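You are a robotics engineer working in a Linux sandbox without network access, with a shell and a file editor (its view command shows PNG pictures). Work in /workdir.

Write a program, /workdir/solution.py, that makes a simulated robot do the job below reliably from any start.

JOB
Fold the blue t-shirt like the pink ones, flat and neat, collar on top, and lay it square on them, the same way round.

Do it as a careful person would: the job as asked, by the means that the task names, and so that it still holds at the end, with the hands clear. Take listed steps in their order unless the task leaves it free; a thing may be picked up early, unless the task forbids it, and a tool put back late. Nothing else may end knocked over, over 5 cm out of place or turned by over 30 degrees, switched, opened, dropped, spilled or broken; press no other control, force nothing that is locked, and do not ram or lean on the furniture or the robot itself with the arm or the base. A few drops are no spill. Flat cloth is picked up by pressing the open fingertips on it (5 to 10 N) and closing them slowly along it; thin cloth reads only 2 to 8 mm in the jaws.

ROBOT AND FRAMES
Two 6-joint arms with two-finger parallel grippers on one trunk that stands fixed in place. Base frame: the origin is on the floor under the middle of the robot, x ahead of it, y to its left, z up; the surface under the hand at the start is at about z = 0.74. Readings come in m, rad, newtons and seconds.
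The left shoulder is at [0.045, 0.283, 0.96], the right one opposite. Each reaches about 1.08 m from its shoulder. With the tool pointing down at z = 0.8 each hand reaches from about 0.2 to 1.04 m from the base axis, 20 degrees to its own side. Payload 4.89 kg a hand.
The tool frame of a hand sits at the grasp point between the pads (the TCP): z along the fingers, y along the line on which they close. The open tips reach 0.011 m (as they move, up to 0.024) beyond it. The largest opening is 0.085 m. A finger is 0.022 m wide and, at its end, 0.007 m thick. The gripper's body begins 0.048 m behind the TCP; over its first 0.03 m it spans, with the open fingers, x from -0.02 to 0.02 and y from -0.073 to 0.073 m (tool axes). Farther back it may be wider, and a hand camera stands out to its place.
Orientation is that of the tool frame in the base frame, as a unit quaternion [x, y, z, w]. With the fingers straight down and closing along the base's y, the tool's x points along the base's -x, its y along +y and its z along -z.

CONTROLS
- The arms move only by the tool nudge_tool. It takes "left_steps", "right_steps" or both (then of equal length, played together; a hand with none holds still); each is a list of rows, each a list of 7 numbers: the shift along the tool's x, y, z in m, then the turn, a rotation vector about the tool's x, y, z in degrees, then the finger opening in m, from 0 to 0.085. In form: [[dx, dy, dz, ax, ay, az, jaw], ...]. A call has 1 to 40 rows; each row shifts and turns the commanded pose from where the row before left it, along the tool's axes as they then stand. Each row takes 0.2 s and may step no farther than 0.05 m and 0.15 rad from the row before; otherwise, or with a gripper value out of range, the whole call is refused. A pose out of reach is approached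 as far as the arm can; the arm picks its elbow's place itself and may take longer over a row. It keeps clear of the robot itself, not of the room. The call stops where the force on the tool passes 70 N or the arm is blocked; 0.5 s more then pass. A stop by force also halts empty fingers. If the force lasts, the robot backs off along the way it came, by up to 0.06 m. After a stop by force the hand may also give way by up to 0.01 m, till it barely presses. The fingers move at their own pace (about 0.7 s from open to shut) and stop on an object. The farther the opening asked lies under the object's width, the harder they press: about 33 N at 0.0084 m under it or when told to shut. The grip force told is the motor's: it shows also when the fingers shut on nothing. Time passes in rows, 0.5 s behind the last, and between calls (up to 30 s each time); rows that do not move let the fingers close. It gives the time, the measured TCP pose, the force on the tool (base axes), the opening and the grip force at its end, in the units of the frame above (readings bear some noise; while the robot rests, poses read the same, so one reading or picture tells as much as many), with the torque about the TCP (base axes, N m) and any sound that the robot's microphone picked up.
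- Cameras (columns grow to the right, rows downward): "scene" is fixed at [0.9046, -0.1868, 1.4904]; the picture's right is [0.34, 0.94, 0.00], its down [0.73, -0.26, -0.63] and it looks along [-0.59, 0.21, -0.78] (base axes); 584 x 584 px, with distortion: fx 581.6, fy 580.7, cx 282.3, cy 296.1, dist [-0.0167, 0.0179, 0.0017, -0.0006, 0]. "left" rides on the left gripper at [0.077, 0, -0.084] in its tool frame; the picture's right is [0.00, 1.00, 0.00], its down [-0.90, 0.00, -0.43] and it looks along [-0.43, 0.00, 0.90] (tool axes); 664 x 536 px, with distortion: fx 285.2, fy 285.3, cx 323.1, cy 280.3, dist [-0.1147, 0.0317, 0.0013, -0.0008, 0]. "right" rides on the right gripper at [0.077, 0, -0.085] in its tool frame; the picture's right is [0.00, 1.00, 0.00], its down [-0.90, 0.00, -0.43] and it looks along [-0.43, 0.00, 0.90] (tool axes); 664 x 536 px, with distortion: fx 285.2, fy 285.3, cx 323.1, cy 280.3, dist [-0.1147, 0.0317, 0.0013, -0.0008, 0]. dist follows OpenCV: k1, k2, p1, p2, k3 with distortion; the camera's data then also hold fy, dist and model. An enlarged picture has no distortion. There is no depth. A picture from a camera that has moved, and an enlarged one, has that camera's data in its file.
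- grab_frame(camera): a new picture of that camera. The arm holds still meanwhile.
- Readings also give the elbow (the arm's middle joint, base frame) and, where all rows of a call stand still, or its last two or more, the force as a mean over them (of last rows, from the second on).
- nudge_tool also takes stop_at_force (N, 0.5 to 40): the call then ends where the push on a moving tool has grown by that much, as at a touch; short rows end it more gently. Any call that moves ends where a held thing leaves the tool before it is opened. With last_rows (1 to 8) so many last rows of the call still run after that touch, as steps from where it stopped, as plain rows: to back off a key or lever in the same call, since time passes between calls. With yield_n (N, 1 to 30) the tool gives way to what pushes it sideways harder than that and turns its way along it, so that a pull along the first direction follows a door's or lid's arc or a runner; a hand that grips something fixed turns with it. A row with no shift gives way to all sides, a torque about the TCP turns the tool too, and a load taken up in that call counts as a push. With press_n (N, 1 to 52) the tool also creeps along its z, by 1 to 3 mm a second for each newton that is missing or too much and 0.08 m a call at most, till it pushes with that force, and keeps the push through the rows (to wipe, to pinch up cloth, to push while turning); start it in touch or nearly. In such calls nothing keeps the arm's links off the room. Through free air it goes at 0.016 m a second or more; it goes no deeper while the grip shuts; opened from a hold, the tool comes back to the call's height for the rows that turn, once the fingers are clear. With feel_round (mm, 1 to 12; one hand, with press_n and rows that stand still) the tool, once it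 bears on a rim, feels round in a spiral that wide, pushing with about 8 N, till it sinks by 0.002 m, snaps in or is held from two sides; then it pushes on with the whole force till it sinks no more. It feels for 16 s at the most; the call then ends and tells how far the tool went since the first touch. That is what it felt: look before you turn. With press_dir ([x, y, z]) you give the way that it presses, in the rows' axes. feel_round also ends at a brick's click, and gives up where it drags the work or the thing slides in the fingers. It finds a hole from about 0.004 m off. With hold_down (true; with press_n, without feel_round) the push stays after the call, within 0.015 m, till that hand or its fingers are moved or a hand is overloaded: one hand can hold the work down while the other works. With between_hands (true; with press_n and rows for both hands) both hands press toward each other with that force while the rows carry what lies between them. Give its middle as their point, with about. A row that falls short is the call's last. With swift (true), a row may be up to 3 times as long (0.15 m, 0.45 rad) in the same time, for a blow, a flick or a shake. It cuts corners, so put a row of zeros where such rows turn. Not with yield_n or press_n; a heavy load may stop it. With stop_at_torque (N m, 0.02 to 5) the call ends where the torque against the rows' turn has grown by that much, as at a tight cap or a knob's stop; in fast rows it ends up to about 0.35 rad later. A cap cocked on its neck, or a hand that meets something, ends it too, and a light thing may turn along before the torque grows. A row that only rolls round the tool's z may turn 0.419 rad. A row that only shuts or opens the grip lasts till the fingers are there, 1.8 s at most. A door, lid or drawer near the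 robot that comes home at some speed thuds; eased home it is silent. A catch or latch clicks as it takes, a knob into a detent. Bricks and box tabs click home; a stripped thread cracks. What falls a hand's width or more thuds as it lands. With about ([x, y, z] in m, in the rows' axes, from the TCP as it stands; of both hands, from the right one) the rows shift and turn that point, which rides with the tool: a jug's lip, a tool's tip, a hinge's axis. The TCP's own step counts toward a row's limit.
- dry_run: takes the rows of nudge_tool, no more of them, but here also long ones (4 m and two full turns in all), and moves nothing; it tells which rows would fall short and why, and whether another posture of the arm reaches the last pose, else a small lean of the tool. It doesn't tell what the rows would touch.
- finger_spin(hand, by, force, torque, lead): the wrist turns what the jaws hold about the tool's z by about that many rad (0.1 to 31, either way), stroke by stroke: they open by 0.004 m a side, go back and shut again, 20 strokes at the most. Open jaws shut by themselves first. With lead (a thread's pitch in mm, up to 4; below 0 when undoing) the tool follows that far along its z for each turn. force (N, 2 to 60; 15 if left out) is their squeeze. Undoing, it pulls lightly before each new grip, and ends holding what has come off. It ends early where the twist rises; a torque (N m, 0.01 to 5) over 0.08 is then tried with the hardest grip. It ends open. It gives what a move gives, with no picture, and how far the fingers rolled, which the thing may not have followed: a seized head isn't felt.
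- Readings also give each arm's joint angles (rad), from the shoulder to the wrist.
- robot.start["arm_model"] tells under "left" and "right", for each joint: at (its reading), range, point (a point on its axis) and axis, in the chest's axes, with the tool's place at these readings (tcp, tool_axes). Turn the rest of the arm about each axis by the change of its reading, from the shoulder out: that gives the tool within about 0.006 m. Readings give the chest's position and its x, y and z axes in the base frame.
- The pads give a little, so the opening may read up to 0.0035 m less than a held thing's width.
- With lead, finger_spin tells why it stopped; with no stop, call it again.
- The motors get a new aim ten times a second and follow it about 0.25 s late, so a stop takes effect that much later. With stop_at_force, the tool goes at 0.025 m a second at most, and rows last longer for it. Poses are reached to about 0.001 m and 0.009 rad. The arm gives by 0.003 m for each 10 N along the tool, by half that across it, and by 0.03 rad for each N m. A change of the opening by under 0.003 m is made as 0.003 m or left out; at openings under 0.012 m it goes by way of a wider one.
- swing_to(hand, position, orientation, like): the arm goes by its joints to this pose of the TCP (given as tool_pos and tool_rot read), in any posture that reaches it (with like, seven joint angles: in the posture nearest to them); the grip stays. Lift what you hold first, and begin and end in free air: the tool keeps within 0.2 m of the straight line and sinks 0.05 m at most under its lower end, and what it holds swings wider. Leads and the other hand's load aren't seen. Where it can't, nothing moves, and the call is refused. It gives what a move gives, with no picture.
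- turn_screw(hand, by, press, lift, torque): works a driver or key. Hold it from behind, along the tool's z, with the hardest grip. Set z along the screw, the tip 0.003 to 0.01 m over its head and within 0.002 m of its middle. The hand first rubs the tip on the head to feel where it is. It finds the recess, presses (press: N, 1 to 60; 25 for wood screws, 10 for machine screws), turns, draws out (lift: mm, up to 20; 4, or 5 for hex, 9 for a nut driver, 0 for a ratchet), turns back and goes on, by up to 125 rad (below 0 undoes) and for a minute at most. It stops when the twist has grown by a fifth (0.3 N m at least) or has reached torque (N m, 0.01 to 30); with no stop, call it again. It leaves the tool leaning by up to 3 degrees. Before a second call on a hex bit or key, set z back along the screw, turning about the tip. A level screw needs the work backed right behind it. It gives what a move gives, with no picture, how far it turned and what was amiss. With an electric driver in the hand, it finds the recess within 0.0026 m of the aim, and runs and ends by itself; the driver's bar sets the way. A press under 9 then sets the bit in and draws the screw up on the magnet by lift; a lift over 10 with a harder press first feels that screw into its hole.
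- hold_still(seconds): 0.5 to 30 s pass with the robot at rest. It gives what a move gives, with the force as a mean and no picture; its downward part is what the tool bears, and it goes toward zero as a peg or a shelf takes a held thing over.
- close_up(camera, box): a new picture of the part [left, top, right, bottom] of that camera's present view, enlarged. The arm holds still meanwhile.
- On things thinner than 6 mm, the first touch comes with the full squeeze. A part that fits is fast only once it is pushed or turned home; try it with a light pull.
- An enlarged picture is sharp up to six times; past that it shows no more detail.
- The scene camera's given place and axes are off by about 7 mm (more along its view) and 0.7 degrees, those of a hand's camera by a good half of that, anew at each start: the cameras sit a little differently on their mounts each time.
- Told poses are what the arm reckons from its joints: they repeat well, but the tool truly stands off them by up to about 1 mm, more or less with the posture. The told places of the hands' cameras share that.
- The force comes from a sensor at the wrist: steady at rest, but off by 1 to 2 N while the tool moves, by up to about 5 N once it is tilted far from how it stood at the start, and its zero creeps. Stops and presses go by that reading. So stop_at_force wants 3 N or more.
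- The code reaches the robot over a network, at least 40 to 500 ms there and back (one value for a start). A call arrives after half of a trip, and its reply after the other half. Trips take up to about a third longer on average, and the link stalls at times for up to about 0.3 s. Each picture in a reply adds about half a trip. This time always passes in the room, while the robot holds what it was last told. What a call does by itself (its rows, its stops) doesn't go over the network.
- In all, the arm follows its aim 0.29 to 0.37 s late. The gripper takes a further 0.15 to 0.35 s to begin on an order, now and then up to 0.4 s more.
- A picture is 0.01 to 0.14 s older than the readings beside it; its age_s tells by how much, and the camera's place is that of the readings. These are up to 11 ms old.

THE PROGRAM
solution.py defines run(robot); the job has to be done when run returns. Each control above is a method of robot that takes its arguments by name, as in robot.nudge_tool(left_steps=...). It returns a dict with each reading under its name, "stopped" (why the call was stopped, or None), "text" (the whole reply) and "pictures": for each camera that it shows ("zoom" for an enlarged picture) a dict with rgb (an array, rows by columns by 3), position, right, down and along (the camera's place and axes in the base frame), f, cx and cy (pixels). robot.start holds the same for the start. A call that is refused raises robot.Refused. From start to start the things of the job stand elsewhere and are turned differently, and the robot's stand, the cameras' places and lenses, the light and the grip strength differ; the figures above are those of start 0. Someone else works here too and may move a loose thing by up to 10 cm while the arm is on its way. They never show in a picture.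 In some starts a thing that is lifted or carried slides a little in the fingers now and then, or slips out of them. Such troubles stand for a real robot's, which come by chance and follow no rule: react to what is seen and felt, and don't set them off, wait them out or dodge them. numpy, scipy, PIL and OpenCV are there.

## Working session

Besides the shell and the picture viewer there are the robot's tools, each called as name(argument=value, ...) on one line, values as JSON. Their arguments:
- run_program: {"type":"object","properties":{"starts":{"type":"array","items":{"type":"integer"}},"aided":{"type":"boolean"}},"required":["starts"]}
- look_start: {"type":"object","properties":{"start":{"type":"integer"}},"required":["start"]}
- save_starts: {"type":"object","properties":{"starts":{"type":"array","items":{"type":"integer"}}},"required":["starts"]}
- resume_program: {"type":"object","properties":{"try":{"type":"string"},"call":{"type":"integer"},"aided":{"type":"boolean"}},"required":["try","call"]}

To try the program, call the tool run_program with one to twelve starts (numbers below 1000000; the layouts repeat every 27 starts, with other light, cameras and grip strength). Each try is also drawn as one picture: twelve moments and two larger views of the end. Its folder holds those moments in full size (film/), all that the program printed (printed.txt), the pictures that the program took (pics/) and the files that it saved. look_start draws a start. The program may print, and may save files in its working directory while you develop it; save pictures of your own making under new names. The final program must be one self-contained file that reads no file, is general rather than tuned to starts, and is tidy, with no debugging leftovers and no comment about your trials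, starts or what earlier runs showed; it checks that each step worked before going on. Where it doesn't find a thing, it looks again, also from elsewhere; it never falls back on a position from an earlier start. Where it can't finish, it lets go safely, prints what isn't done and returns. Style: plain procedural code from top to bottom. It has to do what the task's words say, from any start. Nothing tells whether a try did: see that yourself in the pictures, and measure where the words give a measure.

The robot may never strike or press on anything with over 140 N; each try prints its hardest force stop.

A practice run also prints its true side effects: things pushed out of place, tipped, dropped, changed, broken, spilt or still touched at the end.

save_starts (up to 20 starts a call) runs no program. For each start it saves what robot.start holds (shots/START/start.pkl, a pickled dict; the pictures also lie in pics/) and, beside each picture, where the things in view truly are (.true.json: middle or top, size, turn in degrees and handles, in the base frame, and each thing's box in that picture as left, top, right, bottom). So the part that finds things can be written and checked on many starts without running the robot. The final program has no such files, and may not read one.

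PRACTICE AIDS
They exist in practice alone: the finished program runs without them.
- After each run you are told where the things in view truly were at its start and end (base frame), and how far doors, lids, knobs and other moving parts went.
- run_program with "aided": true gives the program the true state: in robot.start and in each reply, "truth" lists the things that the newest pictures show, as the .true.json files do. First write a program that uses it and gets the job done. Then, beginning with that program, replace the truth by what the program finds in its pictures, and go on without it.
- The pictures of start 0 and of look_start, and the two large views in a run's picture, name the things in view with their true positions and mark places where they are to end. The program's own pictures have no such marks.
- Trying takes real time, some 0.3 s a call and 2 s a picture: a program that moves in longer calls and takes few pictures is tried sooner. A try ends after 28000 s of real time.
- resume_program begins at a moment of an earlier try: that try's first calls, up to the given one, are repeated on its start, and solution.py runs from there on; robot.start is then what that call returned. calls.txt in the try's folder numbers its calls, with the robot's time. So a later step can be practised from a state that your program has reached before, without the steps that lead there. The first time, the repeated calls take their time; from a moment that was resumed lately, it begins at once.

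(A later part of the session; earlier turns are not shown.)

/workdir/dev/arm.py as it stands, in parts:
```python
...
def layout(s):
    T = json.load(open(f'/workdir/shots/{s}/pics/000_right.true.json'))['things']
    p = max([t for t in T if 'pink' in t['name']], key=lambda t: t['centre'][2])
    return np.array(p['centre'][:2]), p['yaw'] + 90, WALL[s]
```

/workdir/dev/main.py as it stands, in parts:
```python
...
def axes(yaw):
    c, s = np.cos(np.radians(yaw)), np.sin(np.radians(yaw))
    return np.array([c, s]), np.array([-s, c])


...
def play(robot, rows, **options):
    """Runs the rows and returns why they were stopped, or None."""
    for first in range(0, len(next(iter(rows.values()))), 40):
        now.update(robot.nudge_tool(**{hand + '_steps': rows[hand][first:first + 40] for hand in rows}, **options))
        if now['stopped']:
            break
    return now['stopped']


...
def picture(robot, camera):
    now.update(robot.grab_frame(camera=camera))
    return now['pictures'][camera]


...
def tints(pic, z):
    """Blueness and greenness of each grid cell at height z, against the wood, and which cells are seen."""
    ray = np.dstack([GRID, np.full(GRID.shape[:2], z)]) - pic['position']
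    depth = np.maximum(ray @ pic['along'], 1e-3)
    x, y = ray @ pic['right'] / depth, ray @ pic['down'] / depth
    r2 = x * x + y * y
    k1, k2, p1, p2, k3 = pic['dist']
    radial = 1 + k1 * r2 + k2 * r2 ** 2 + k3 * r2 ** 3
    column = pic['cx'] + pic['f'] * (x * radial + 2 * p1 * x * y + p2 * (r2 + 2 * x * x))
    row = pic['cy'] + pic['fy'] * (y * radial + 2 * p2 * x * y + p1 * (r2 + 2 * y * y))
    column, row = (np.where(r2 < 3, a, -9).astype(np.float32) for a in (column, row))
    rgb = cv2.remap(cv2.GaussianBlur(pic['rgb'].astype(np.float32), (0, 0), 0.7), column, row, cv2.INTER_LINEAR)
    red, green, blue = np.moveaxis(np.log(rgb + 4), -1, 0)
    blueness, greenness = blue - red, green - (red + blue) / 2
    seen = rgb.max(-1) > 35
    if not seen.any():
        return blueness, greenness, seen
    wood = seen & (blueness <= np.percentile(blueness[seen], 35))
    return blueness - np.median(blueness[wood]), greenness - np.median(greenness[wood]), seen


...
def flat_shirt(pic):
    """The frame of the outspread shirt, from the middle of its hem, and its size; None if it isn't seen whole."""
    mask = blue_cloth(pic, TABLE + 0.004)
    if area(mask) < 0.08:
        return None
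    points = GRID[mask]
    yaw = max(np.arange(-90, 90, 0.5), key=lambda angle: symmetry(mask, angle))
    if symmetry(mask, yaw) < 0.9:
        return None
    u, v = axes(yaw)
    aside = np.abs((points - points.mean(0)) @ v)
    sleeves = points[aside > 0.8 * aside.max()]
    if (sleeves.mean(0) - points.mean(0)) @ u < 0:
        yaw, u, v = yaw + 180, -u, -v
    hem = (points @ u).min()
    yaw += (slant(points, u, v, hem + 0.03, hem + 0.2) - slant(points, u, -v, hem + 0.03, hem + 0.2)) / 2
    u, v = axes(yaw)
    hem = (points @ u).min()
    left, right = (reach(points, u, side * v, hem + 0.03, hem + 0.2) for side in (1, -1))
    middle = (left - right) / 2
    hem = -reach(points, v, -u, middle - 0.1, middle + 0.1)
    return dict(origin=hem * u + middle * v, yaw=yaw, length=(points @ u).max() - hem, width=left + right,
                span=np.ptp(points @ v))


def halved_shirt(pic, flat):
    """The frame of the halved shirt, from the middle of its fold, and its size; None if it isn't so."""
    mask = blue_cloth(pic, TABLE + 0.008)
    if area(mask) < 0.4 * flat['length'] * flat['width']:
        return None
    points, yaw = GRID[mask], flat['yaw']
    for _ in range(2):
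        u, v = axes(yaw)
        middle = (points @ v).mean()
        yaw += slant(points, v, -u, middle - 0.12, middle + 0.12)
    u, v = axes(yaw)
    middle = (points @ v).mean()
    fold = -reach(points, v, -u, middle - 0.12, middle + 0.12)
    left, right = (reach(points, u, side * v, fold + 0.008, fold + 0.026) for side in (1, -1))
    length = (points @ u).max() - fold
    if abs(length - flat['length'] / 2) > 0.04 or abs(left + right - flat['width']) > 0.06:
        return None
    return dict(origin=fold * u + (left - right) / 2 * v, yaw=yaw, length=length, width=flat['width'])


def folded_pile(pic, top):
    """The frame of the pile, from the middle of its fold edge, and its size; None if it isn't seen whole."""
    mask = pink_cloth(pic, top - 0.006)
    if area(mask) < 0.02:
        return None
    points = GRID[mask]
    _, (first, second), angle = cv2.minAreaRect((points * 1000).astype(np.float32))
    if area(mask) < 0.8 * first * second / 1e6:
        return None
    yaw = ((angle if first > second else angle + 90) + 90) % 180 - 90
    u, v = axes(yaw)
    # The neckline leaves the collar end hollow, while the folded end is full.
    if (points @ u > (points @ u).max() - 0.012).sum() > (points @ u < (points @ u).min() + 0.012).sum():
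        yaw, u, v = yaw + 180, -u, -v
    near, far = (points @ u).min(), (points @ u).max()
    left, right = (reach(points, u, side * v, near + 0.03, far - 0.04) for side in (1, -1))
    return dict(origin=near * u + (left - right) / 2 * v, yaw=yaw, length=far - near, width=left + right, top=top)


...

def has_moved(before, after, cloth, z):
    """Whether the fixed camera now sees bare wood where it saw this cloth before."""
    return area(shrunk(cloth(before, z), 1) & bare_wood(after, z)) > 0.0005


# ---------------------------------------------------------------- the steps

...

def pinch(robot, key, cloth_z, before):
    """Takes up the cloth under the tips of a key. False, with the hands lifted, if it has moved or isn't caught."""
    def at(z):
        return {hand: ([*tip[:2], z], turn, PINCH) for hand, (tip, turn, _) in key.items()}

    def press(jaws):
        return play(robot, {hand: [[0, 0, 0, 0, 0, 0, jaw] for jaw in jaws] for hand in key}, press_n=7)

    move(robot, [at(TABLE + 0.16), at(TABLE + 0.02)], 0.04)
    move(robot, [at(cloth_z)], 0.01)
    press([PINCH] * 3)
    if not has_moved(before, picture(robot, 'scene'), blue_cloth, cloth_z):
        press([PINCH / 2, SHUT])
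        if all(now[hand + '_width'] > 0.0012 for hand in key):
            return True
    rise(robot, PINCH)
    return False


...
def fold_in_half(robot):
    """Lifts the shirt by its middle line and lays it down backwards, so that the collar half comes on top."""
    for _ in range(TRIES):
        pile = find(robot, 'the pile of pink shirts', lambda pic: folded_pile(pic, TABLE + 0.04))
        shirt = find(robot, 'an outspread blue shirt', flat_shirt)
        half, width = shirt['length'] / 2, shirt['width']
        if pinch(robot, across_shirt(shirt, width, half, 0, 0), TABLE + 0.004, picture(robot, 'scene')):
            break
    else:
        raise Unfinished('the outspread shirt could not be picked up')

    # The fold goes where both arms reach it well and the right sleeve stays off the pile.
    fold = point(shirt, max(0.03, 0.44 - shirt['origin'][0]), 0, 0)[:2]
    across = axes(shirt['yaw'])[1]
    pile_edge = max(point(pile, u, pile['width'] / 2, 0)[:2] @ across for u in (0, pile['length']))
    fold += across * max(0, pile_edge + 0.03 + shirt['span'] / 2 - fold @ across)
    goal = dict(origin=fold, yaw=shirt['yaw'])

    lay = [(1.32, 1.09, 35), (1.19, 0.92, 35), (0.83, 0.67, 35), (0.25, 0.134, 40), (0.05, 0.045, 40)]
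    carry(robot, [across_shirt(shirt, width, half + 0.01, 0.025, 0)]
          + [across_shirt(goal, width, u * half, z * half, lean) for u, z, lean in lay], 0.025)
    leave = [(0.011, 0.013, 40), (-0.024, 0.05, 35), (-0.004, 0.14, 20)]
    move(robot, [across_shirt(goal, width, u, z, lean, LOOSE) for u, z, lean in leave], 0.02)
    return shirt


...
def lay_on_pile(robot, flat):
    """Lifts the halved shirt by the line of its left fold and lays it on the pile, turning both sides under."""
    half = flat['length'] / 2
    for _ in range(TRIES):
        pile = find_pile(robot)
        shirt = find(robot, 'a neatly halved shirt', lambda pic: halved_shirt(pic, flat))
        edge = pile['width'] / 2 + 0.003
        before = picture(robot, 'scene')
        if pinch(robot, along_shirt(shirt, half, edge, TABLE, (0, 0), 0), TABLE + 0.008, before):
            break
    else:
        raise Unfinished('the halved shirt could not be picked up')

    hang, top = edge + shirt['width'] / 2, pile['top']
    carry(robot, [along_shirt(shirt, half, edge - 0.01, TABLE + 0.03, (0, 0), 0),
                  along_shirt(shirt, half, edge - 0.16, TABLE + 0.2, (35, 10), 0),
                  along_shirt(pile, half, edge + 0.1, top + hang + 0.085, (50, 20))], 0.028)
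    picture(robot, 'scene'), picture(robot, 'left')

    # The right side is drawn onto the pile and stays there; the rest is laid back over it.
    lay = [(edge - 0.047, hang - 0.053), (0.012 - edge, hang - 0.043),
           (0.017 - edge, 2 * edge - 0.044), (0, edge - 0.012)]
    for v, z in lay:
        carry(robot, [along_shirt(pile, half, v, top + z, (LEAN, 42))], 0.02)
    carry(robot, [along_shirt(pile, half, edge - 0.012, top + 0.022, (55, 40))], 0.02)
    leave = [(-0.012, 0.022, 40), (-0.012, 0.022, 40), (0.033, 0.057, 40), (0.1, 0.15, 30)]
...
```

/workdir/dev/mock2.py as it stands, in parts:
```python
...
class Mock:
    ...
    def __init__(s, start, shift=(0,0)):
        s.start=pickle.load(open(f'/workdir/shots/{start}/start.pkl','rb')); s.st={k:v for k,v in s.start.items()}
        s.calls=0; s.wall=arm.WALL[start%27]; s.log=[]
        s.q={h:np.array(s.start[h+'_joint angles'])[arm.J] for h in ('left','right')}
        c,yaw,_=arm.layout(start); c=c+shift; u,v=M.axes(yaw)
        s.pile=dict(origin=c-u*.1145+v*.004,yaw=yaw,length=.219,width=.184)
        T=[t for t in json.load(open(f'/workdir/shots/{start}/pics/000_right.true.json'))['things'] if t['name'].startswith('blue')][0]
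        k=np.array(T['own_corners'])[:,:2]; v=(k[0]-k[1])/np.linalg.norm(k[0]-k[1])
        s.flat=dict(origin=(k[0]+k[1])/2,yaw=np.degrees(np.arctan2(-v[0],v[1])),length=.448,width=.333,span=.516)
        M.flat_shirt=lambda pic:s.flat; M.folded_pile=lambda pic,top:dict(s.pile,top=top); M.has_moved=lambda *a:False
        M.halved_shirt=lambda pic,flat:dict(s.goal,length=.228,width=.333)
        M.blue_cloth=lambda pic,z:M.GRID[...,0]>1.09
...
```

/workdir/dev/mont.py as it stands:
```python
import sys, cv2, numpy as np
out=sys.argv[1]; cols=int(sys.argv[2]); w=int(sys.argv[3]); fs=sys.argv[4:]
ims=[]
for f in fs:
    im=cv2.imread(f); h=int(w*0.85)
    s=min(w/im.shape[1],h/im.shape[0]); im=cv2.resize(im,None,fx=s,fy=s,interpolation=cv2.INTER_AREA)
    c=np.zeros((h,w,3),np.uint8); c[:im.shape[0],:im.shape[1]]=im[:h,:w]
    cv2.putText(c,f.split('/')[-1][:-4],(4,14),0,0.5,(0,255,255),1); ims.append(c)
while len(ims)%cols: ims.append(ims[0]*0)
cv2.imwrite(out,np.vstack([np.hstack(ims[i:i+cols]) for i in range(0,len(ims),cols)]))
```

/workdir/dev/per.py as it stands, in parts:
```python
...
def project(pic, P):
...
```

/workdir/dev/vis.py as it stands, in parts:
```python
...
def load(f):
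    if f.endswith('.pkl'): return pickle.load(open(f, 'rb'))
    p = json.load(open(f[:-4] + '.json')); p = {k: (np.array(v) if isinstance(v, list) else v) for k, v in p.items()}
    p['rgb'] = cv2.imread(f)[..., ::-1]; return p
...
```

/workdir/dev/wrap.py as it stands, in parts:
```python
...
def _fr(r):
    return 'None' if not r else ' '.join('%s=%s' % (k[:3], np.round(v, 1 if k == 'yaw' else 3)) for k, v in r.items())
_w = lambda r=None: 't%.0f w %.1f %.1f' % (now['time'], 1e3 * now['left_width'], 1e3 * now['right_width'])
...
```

View /workdir/dev/m.png

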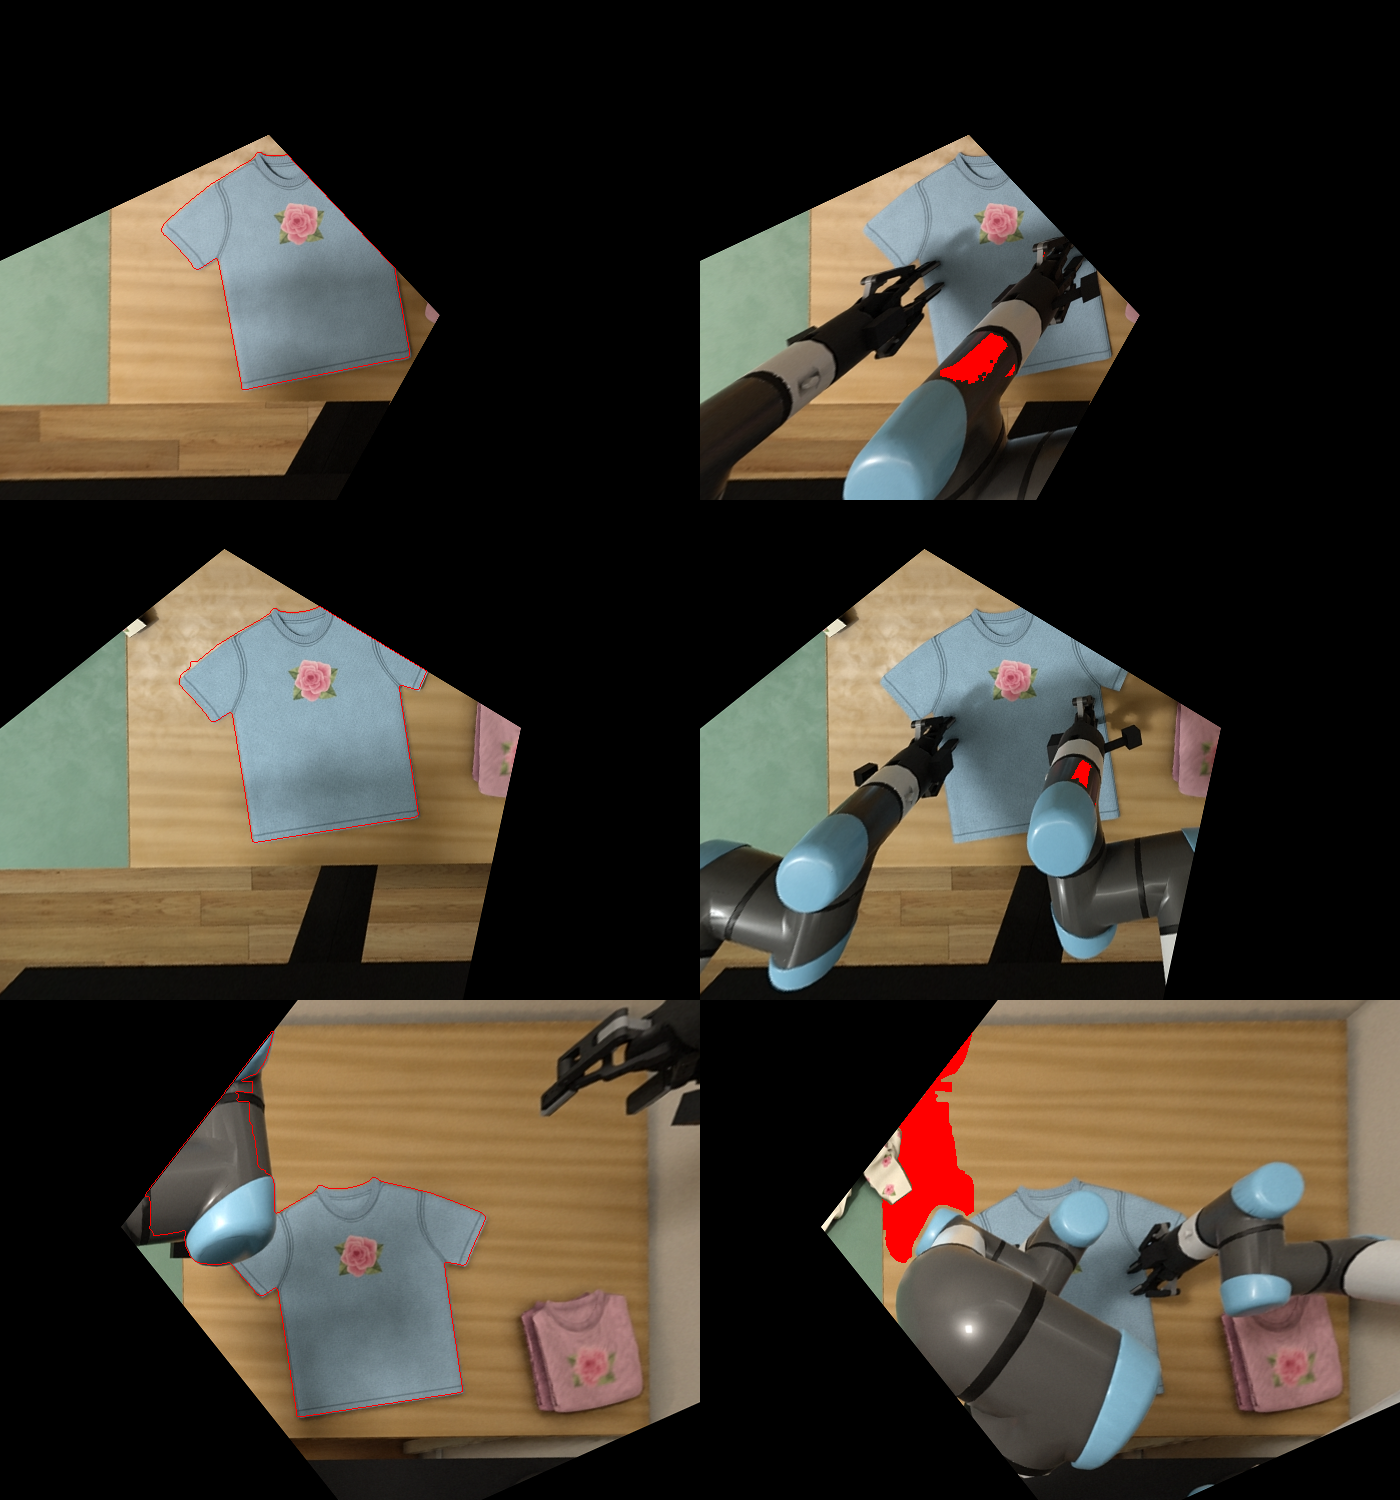

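```bash
cd /workdir
python3 - <<'E'
s=open('dev/main.py').read()
old=s[s.index('def has_moved'):s.index('# ---------------------------------------------------------------- the steps')]
new='''def has_moved(pic, mask, z):
    return False


'''
s=s.replace(old,new)
s=s.replace("def pinch(robot, key, cloth_z, before):","def pinch(robot, key, cloth_z, mask):")
s=s.replace("if not has_moved(before, picture(robot, 'scene'), blue_cloth, cloth_z):","if not any(has_moved(picture(robot, hand), mask, cloth_z) for hand in key):")
s=s.replace("TABLE + 0.004, picture(robot, 'scene')):","TABLE + 0.004, shirt['mask']):")
s=s.replace("        before = picture(robot, 'scene')\n","")
s=s.replace("TABLE + 0.008, before):","TABLE + 0.008, shirt['mask']):")
s=s.replace("span=np.ptp(points @ v))","span=np.ptp(points @ v), mask=mask)")
s=s.replace("width=flat['width'])","width=flat['width'], mask=mask)")
s=s.replace("width=left + right, top=top)","width=left + right, top=top, mask=mask)")
s=s.replace("picture(robot, 'scene'), picture(robot, 'left')","picture(robot, 'right'), picture(robot, 'left')")
open('dev/main.py','w').write(s)
s=open('dev/wrap.py').read()
s=s.replace("for k, v in r.items())","for k, v in r.items() if k != 'mask')")
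open('dev/wrap.py','w').write(s)
s=open('dev/mock2.py').read()
s=s.replace("width=.184)","width=.184,mask=None)").replace("span=.516)","span=.516,mask=None)").replace("length=.228,width=.333)","length=.228,width=.333,mask=None)")
open('dev/mock2.py','w').write(s)
E
OMP_NUM_THREADS=1 python3 dev/mock2.py 0 25; cat dev/main.py dev/wrap.py > solution.py
```

```text
 0 pile [ 0.58 -0.39] -21 wall -0.58 goal [0.42 0.02] t 73
25 pile [ 0.37 -0.53]  12 wall -0.69 goal [ 0.44 -0.13] t 75
```

run_program(starts=[54,77,79], aided=true)

```text
start 54: the program ran to its end; ended at 96 s after 48 calls; force stops 0; side effects: none; picture: runs/019_start54/film.png
truly, at the start (base frame, m): blue t-shirt middle [0.599, -0.039, 0.742], its own corners (two of the hem, then the upper outer ends) [[0.341, 0.082, 0.742], [0.402, -0.245, 0.742], [0.759, -0.265, 0.743], [0.665, 0.23, 0.743]], the middle of its top edge [0.798, -0.001, 0.742], 100% lying open; folded pink t-shirt middle [0.577, -0.392, 0.771], turned -111.0 degrees; folded pink t-shirt middle [0.587, -0.388, 0.75], turned -114.0 degrees; floral cloth middle [0.844, 0.425, 0.766], its own corners [[0.887, 0.38, 0.74], [0.797, 0.286, 0.758], [0.712, 0.505, 0.74], [0.859, 0.607, 0.74]], 29% lying open
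truly, at the end (base frame, m): blue t-shirt middle [0.566, -0.388, 0.793], its own corners (two of the hem, then the upper outer ends) [[0.687, -0.403, 0.784], [0.654, -0.433, 0.783], [0.606, -0.35, 0.783], [0.566, -0.437, 0.797]], the middle of its top edge [0.667, -0.426, 0.795], 28% lying open; folded pink t-shirt middle [0.578, -0.392, 0.771], turned -111.0 degrees; folded pink t-shirt middle [0.587, -0.388, 0.75], turned -114.0 degrees
  T start hL(-390,357,-40) hR(-216,74,-40) sR(124,183,-39) sL(-140,612,-39) neck(66,444,-40) top -34
flat_shirt ori=[ 0.375 -0.083] yaw=10.7 len=0.445 wid=0.331 spa=0.514
pinch True t14 w 4.0 4.0
find_pile ori=[ 0.475 -0.355] yaw=-20.4 len=0.217 wid=0.18 top=0.783
halved_shirt ori=[0.422 0.02 ] yaw=10.8 len=0.226 wid=0.331
pinch True t53 w 6.9 5.9
  T laid hL(105,28,2) hR(85,-11,1) sR(11,49,1) sL(5,-45,15) neck(96,0,13) top 51
Beyond the pile at fold, collar, left and right, in mm: [-0.  6.  5.  8.]
widths 3.6/3.6 4.3/5.6 4.0/5.3 4.0/5.3 4.0/5.0 4.0/5.0 3.6/5.0
  T end hL(105,28,2) hR(85,-11,1) sR(11,49,1) sL(4,-46,15) neck(95,0,13) top 34
vs true box u -109..112 v -98..94
real 694 s

start 77: the program ran to its end; ended at 89 s after 48 calls; force stops 0; side effects: none; picture: runs/019_start77/film.png
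truly, at the start (base frame, m): blue t-shirt middle [0.665, -0.038, 0.742], its own corners (two of the hem, then the upper outer ends) [[0.412, 0.094, 0.742], [0.46, -0.236, 0.742], [0.814, -0.271, 0.743], [0.743, 0.228, 0.743]], the middle of its top edge [0.866, -0.009, 0.742], 100% lying open; folded pink t-shirt middle [0.625, -0.439, 0.771], turned -95.0 degrees; folded pink t-shirt middle [0.635, -0.44, 0.75], turned -97.0 degrees; floral cloth middle [0.894, 0.425, 0.766], its own corners [[0.937, 0.38, 0.74], [0.847, 0.286, 0.758], [0.762, 0.505, 0.74], [0.909, 0.607, 0.74]], 29% lying open
truly, at the end (base frame, m): blue t-shirt middle [0.615, -0.442, 0.794], its own corners (two of the hem, then the upper outer ends) [[0.731, -0.435, 0.783], [0.7, -0.469, 0.783], [0.629, -0.416, 0.783], [0.617, -0.49, 0.791]], the middle of its top edge [0.727, -0.434, 0.79], 27% lying open; folded pink t-shirt middle [0.625, -0.439, 0.771], turned -95.0 degrees; folded pink t-shirt middle [0.635, -0.44, 0.75], turned -97.0 degrees
  T start hL(-258,512,-40) hR(-182,187,-40) sR(173,183,-39) sL(59,674,-39) neck(202,449,-40) top -33
flat_shirt ori=[ 0.433 -0.073] yaw=7.6 len=0.444 wid=0.331 spa=0.513
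pinch True t14 w 3.2 3.5
find_pile ori=[ 0.514 -0.431] yaw=-4.8 len=0.217 wid=0.179 top=0.783
halved_shirt ori=[ 0.454 -0.047] yaw=7.5 len=0.228 wid=0.331
pinch True t48 w 3.5 6.1
  T laid hL(105,13,1) hR(77,-23,1) sR(1,23,1) sL(-3,-51,9) neck(102,12,8) top 49
Beyond the pile at fold, collar, left and right, in mm: [-5.  9.  5. 18.]
widths 3.2/3.5 2.9/4.8 2.9/4.8 2.9/4.8 2.9/4.8 2.9/4.8 2.9/4.8
  T end hL(105,13,1) hR(77,-23,1) sR(1,23,1) sL(-3,-51,9) neck(101,13,8) top 39
vs true box u -106..114 v -111..93
real 502 s

start 79: the program ran to its end; ended at 100 s after 48 calls; force stops 0; side effects: none; picture: runs/019_start79/film.png
truly, at the start (base frame, m): blue t-shirt middle [0.503, -0.117, 0.742], its own corners (two of the hem, then the upper outer ends) [[0.251, 0.016, 0.742], [0.297, -0.314, 0.742], [0.652, -0.351, 0.743], [0.582, 0.149, 0.743]], the middle of its top edge [0.704, -0.089, 0.742], 100% lying open; folded pink t-shirt middle [0.371, -0.53, 0.771], turned -78.0 degrees; folded pink t-shirt middle [0.382, -0.517, 0.75], turned -81.0 degrees; floral cloth middle [0.744, 0.325, 0.766], its own corners [[0.787, 0.28, 0.74], [0.697, 0.186, 0.758], [0.612, 0.405, 0.74], [0.759, 0.507, 0.74]], 29% lying open
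truly, at the end (base frame, m): blue t-shirt middle [0.361, -0.531, 0.796], its own corners (two of the hem, then the upper outer ends) [[0.468, -0.489, 0.784], [0.459, -0.543, 0.783], [0.358, -0.492, 0.782], [0.39, -0.569, 0.801]], the middle of its top edge [0.463, -0.517, 0.794], 28% lying open; folded pink t-shirt middle [0.371, -0.53, 0.771], turned -78.0 degrees; folded pink t-shirt middle [0.382, -0.518, 0.75], turned -81.0 degrees
  T start hL(-3,559,-40) hR(-27,226,-40) sR(312,116,-39) sL(347,620,-39) neck(417,362,-40) top -34
flat_shirt ori=[ 0.279 -0.146] yaw=7.6 len=0.444 wid=0.329 spa=0.513
pinch True t16 w 3.6 3.6
find_pile ori=[ 0.268 -0.55 ] yaw=11.3 len=0.215 wid=0.178 top=0.786
halved_shirt ori=[ 0.44  -0.114] yaw=7.2 len=0.226 wid=0.329
pinch True t54 w 5.9 5.0
  T laid hL(102,20,2) hR(83,-31,1) sR(-4,39,0) sL(11,-41,20) neck(94,-4,13) top 41
Beyond the pile at fold, collar, left and right, in mm: [5. 4. 4. 9.]
widths 3.6/3.3 5.3/4.0 5.0/3.6 5.0/3.6 5.0/3.6 5.0/3.6 5.0/3.6
  T end hL(103,19,2) hR(83,-31,1) sR(-4,39,0) sL(10,-42,19) neck(92,-6,12) top 33
vs true box u -112..115 v -99..95
real 547 s
```

```bash
cd /workdir; ls runs/019_start54/pics | grep png | tr '\n' ' '; ls runs/019_start54/film; cat > dev/ends.py <<'E'
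import sys,glob,cv2,numpy as np
sys.path.insert(0,'dev'); import vis, arm
ims=[]
for d in sys.argv[1:]:
    s=int(d.split('start')[1]); c,yaw,_=arm.layout(s%27)
    f=sorted(glob.glob(d+'/pics/*_right.png'))[-1]; p=vis.load(f)
    a=np.radians(yaw); u=np.array([np.cos(a),np.sin(a)]); v=np.array([-u[1],u[0]])
    res=0.0008; A,B=np.meshgrid(np.arange(190,-190,-1)*res,np.arange(175,-175,-1)*res,indexing='ij')
    col,row=vis.project(p,np.dstack([c+A[...,None]*u+B[...,None]*v,A*0+0.794]))
    im=cv2.remap(np.ascontiguousarray(p['rgb'][...,::-1]),col.astype(np.float32),row.astype(np.float32),cv2.INTER_CUBIC)
    for x,y in ((-1,-1),(1,-1),(-1,1),(1,1)): cv2.drawMarker(im,(round(175+x*.0945/res),round(190+y*.1145/res)),(0,0,255),0,9)
    cv2.putText(im,d.split('/')[-1],(4,14),0,.5,(0,0,0))
    l=sorted(glob.glob(d+'/pics/*_left.png'))[-1]
    if l.split('/')[-1]>f.split('/')[-1]:
        side=cv2.imread(l)[::-1,::-1]; side=cv2.resize(side[130:420,150:520],(350,274),interpolation=cv2.INTER_AREA); im=np.vstack([im,side])
    ims.append(im)
H=max(i.shape[0] for i in ims); ims=[np.vstack([i,np.zeros((H-i.shape[0],350,3),np.uint8)]) for i in ims]
n=min(len(ims),5 if len(ims)!=6 and len(ims)!=12 else 6 if len(ims)==12 else 3)
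while len(ims)%n: ims.append(ims[0]*0)
cv2.imwrite('dev/m.png',np.vstack([np.hstack(ims[i:i+n]) for i in range(0,len(ims),n)]))
E
python3 dev/ends.py runs/019_*
```

```text
000_left.png 000_right.png 000_scene.png 002_right.png 004_right.png 009_left.png 010_right.png 018_right.png 023_right.png 026_right.png 031_left.png 032_right.png 036_right.png 038_left.png 049_scene.png 059_right.png 063_left.png 00_0s.png
01_14s.png
02_20s.png
03_34s.png
04_39s.png
05_53s.png
06_58s.png
07_69s.png
08_75s.png
09_81s.png
10_88s.png
11_96s.png
```

View /workdir/dev/m.png

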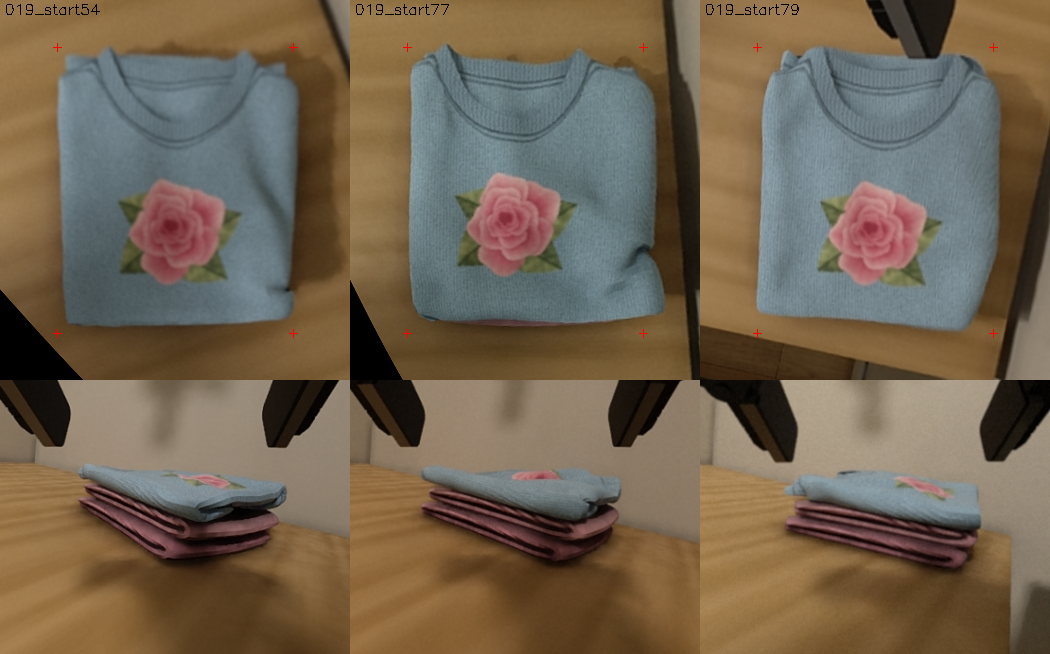

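View /workdir/runs/019_start77/film.png

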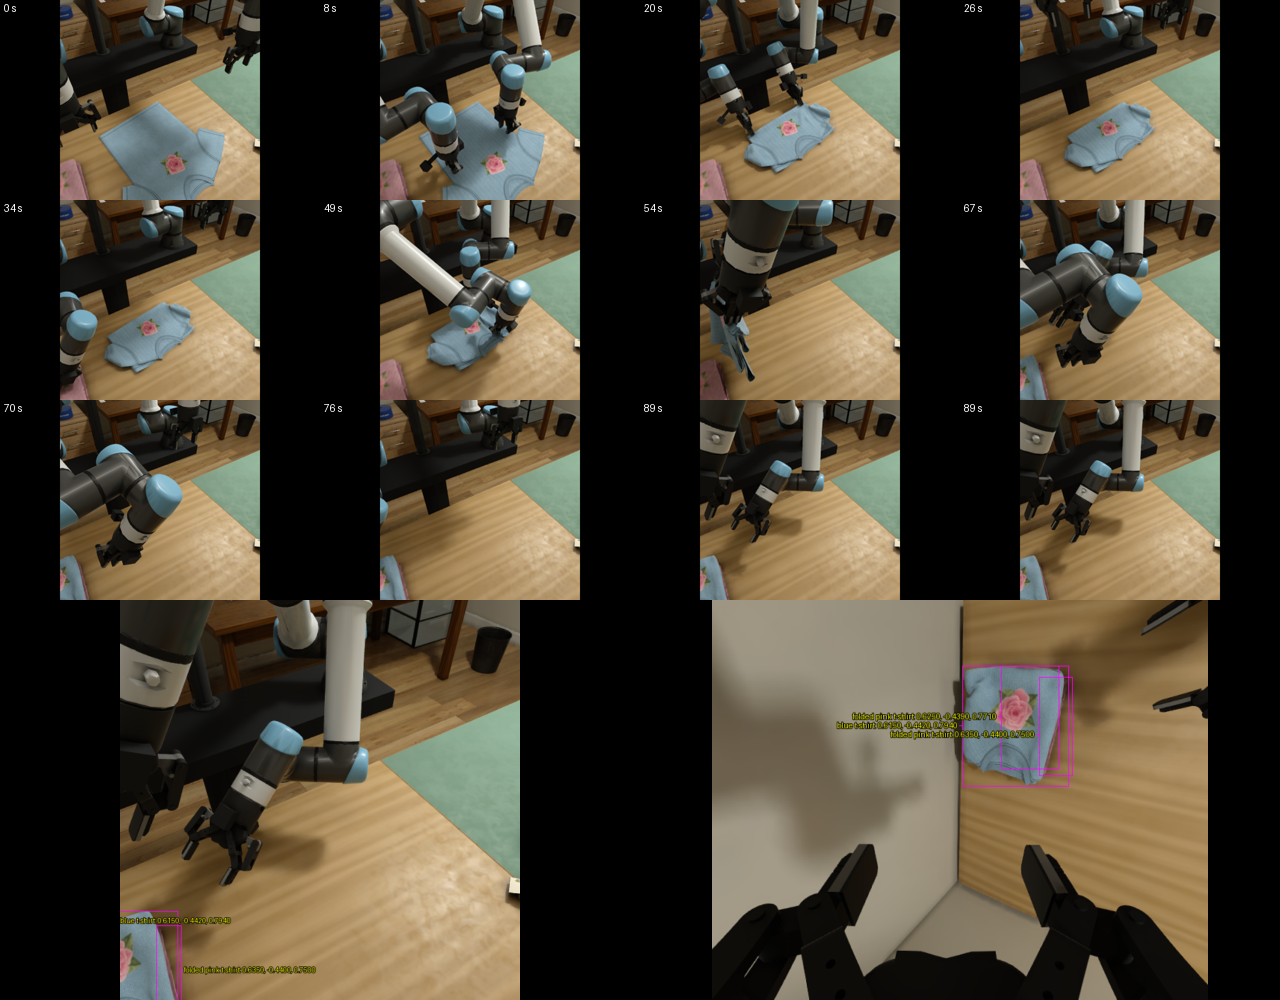

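```bash
cd /workdir; cat > dev/p5.py <<'E'
import sys,glob; sys.path.insert(0,'dev')
from main import *
import vis
ims=[]
for d in sys.argv[1:]:
    fs=sorted(glob.glob(f'{d}/pics/*_right.png'))
    flat=[f for f in (flat_shirt(vis.load(x)) for x in fs[1:3]) if f][-1]
    for x in fs[3:9]:
        p=vis.load(x)
        if p['position'][2]<1.3: continue
        h=halved_shirt(p,flat)
        if h: H,P=h,p
    u,v=axes(H['yaw']); res=.001
    A,B=np.meshgrid(np.arange(270,-30,-1)*res,np.arange(270,-270,-1)*res,indexing='ij')
    col,row=vis.project(P,np.dstack([H['origin']+A[...,None]*u+B[...,None]*v,A*0+0.748]))
    im=cv2.remap(np.ascontiguousarray(P['rgb'][...,::-1]),col.astype(np.float32),row.astype(np.float32),cv2.INTER_CUBIC)
    cv2.line(im,(270,0),(270,300),(0,0,255)); cv2.line(im,(0,270),(540,270),(0,0,255))
    for s in (-1,1): cv2.line(im,(270+s*166,250),(270+s*166,290),(0,0,255))
    cv2.putText(im,d.split('/')[-1],(4,14),0,.5,(0,0,0)); ims.append(im)
while len(ims)%3: ims.append(ims[0]*0)
cv2.imwrite('dev/m.png',np.vstack([np.hstack(ims[i:i+3]) for i in range(0,len(ims),3)]))
E
python3 dev/p5.py runs/019_*; python3 dev/mont.py dev/m2.png 6 320 $(for s in 54 77 79; do ls runs/019_start$s/pics/*.png | grep -v -e scene -e 000_ | sed -n '3p;4p;8p;9p;10p;11p'; done)
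```

```text
(no output)
```

View /workdir/dev/m.png

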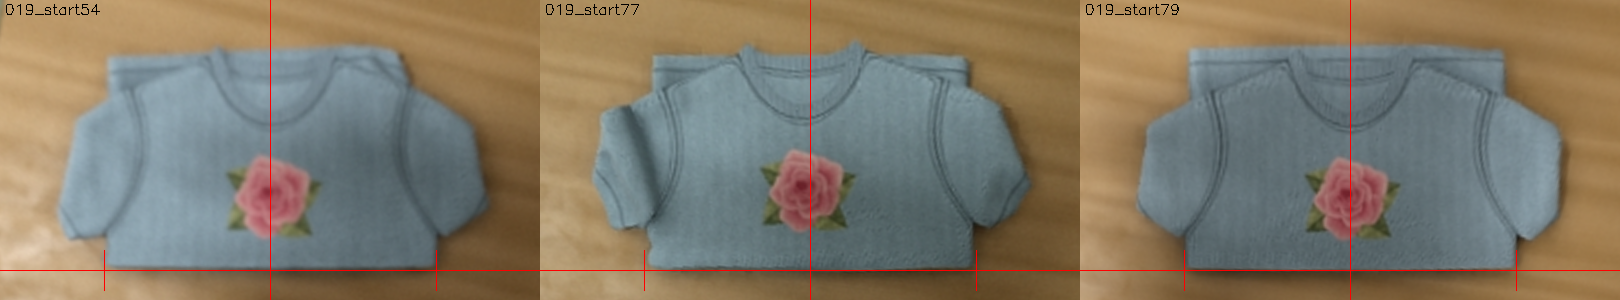

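View /workdir/dev/m2.png

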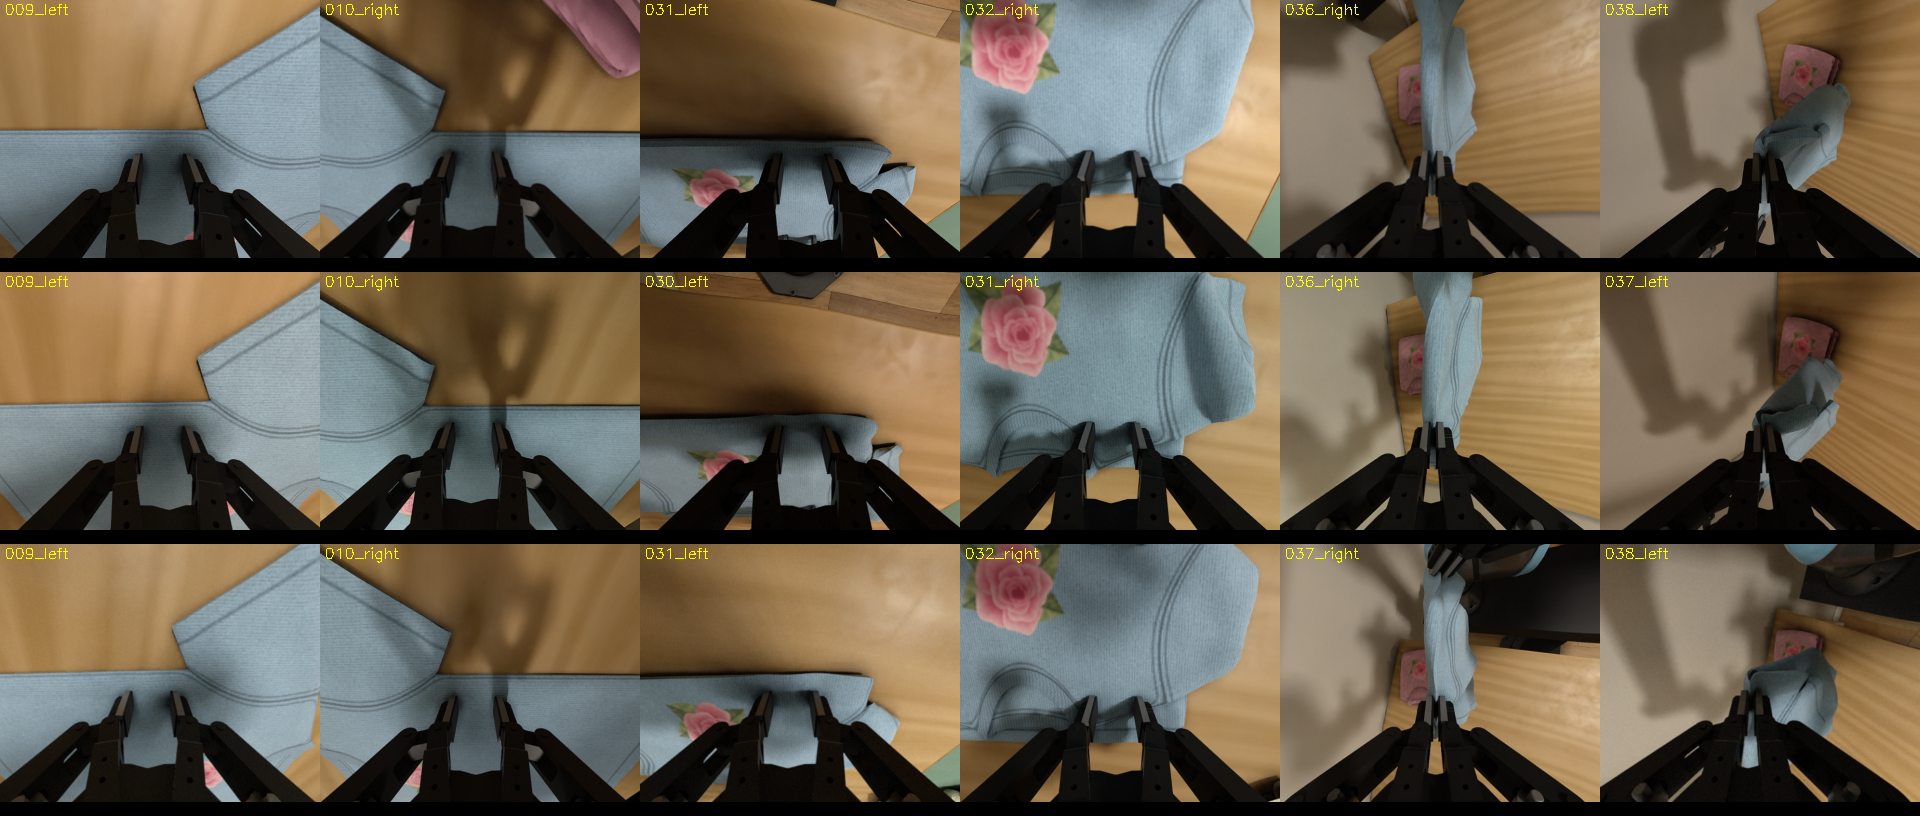

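```bash
cd /workdir; cat runs/019_start77/calls.txt | tr '\n' ';' | sed 's/ s / /g; s/nudge_tool/n/g; s/grab_frame/G/g'; python3 dev/mont.py dev/m2.png 3 600 runs/019_start{54,77,79}/pics/06*_left.png runs/019_start{54,79}/pics/04*_scene.png runs/019_start79/film/07*
```

```text
1 2.3 n;2 2.3 G;3 3.3 n;4 3.4 G;5 8.4 n;6 9.4 n;7 10.7 n;8 10.8 G;9 10.9 G;10 14.3 n;11 20.4 n;12 22.9 n;13 26.5 n;14 26.6 G;15 29.7 n;16 34.4 n;17 36.5 n;18 36.5 G;19 39.3 n;20 39.3 G;21 42.9 n;22 44.0 n;23 45.2 n;24 45.3 G;25 45.4 G;26 48.5 n;27 54.0 n;28 54.0 G;29 54.1 G;30 57.1 n;31 59.2 n;32 60.6 n;33 62.3 n;34 64.0 n;35 66.9 n;36 70.0 n;37 70.1 G;38 72.3 n;39 75.7 n;40 76.9 n;41 78.2 n;42 81.5 n;43 82.8 n;44 84.7 n;45 84.7 G;46 86.4 n;47 89.3 n;48 89.3 G;
```

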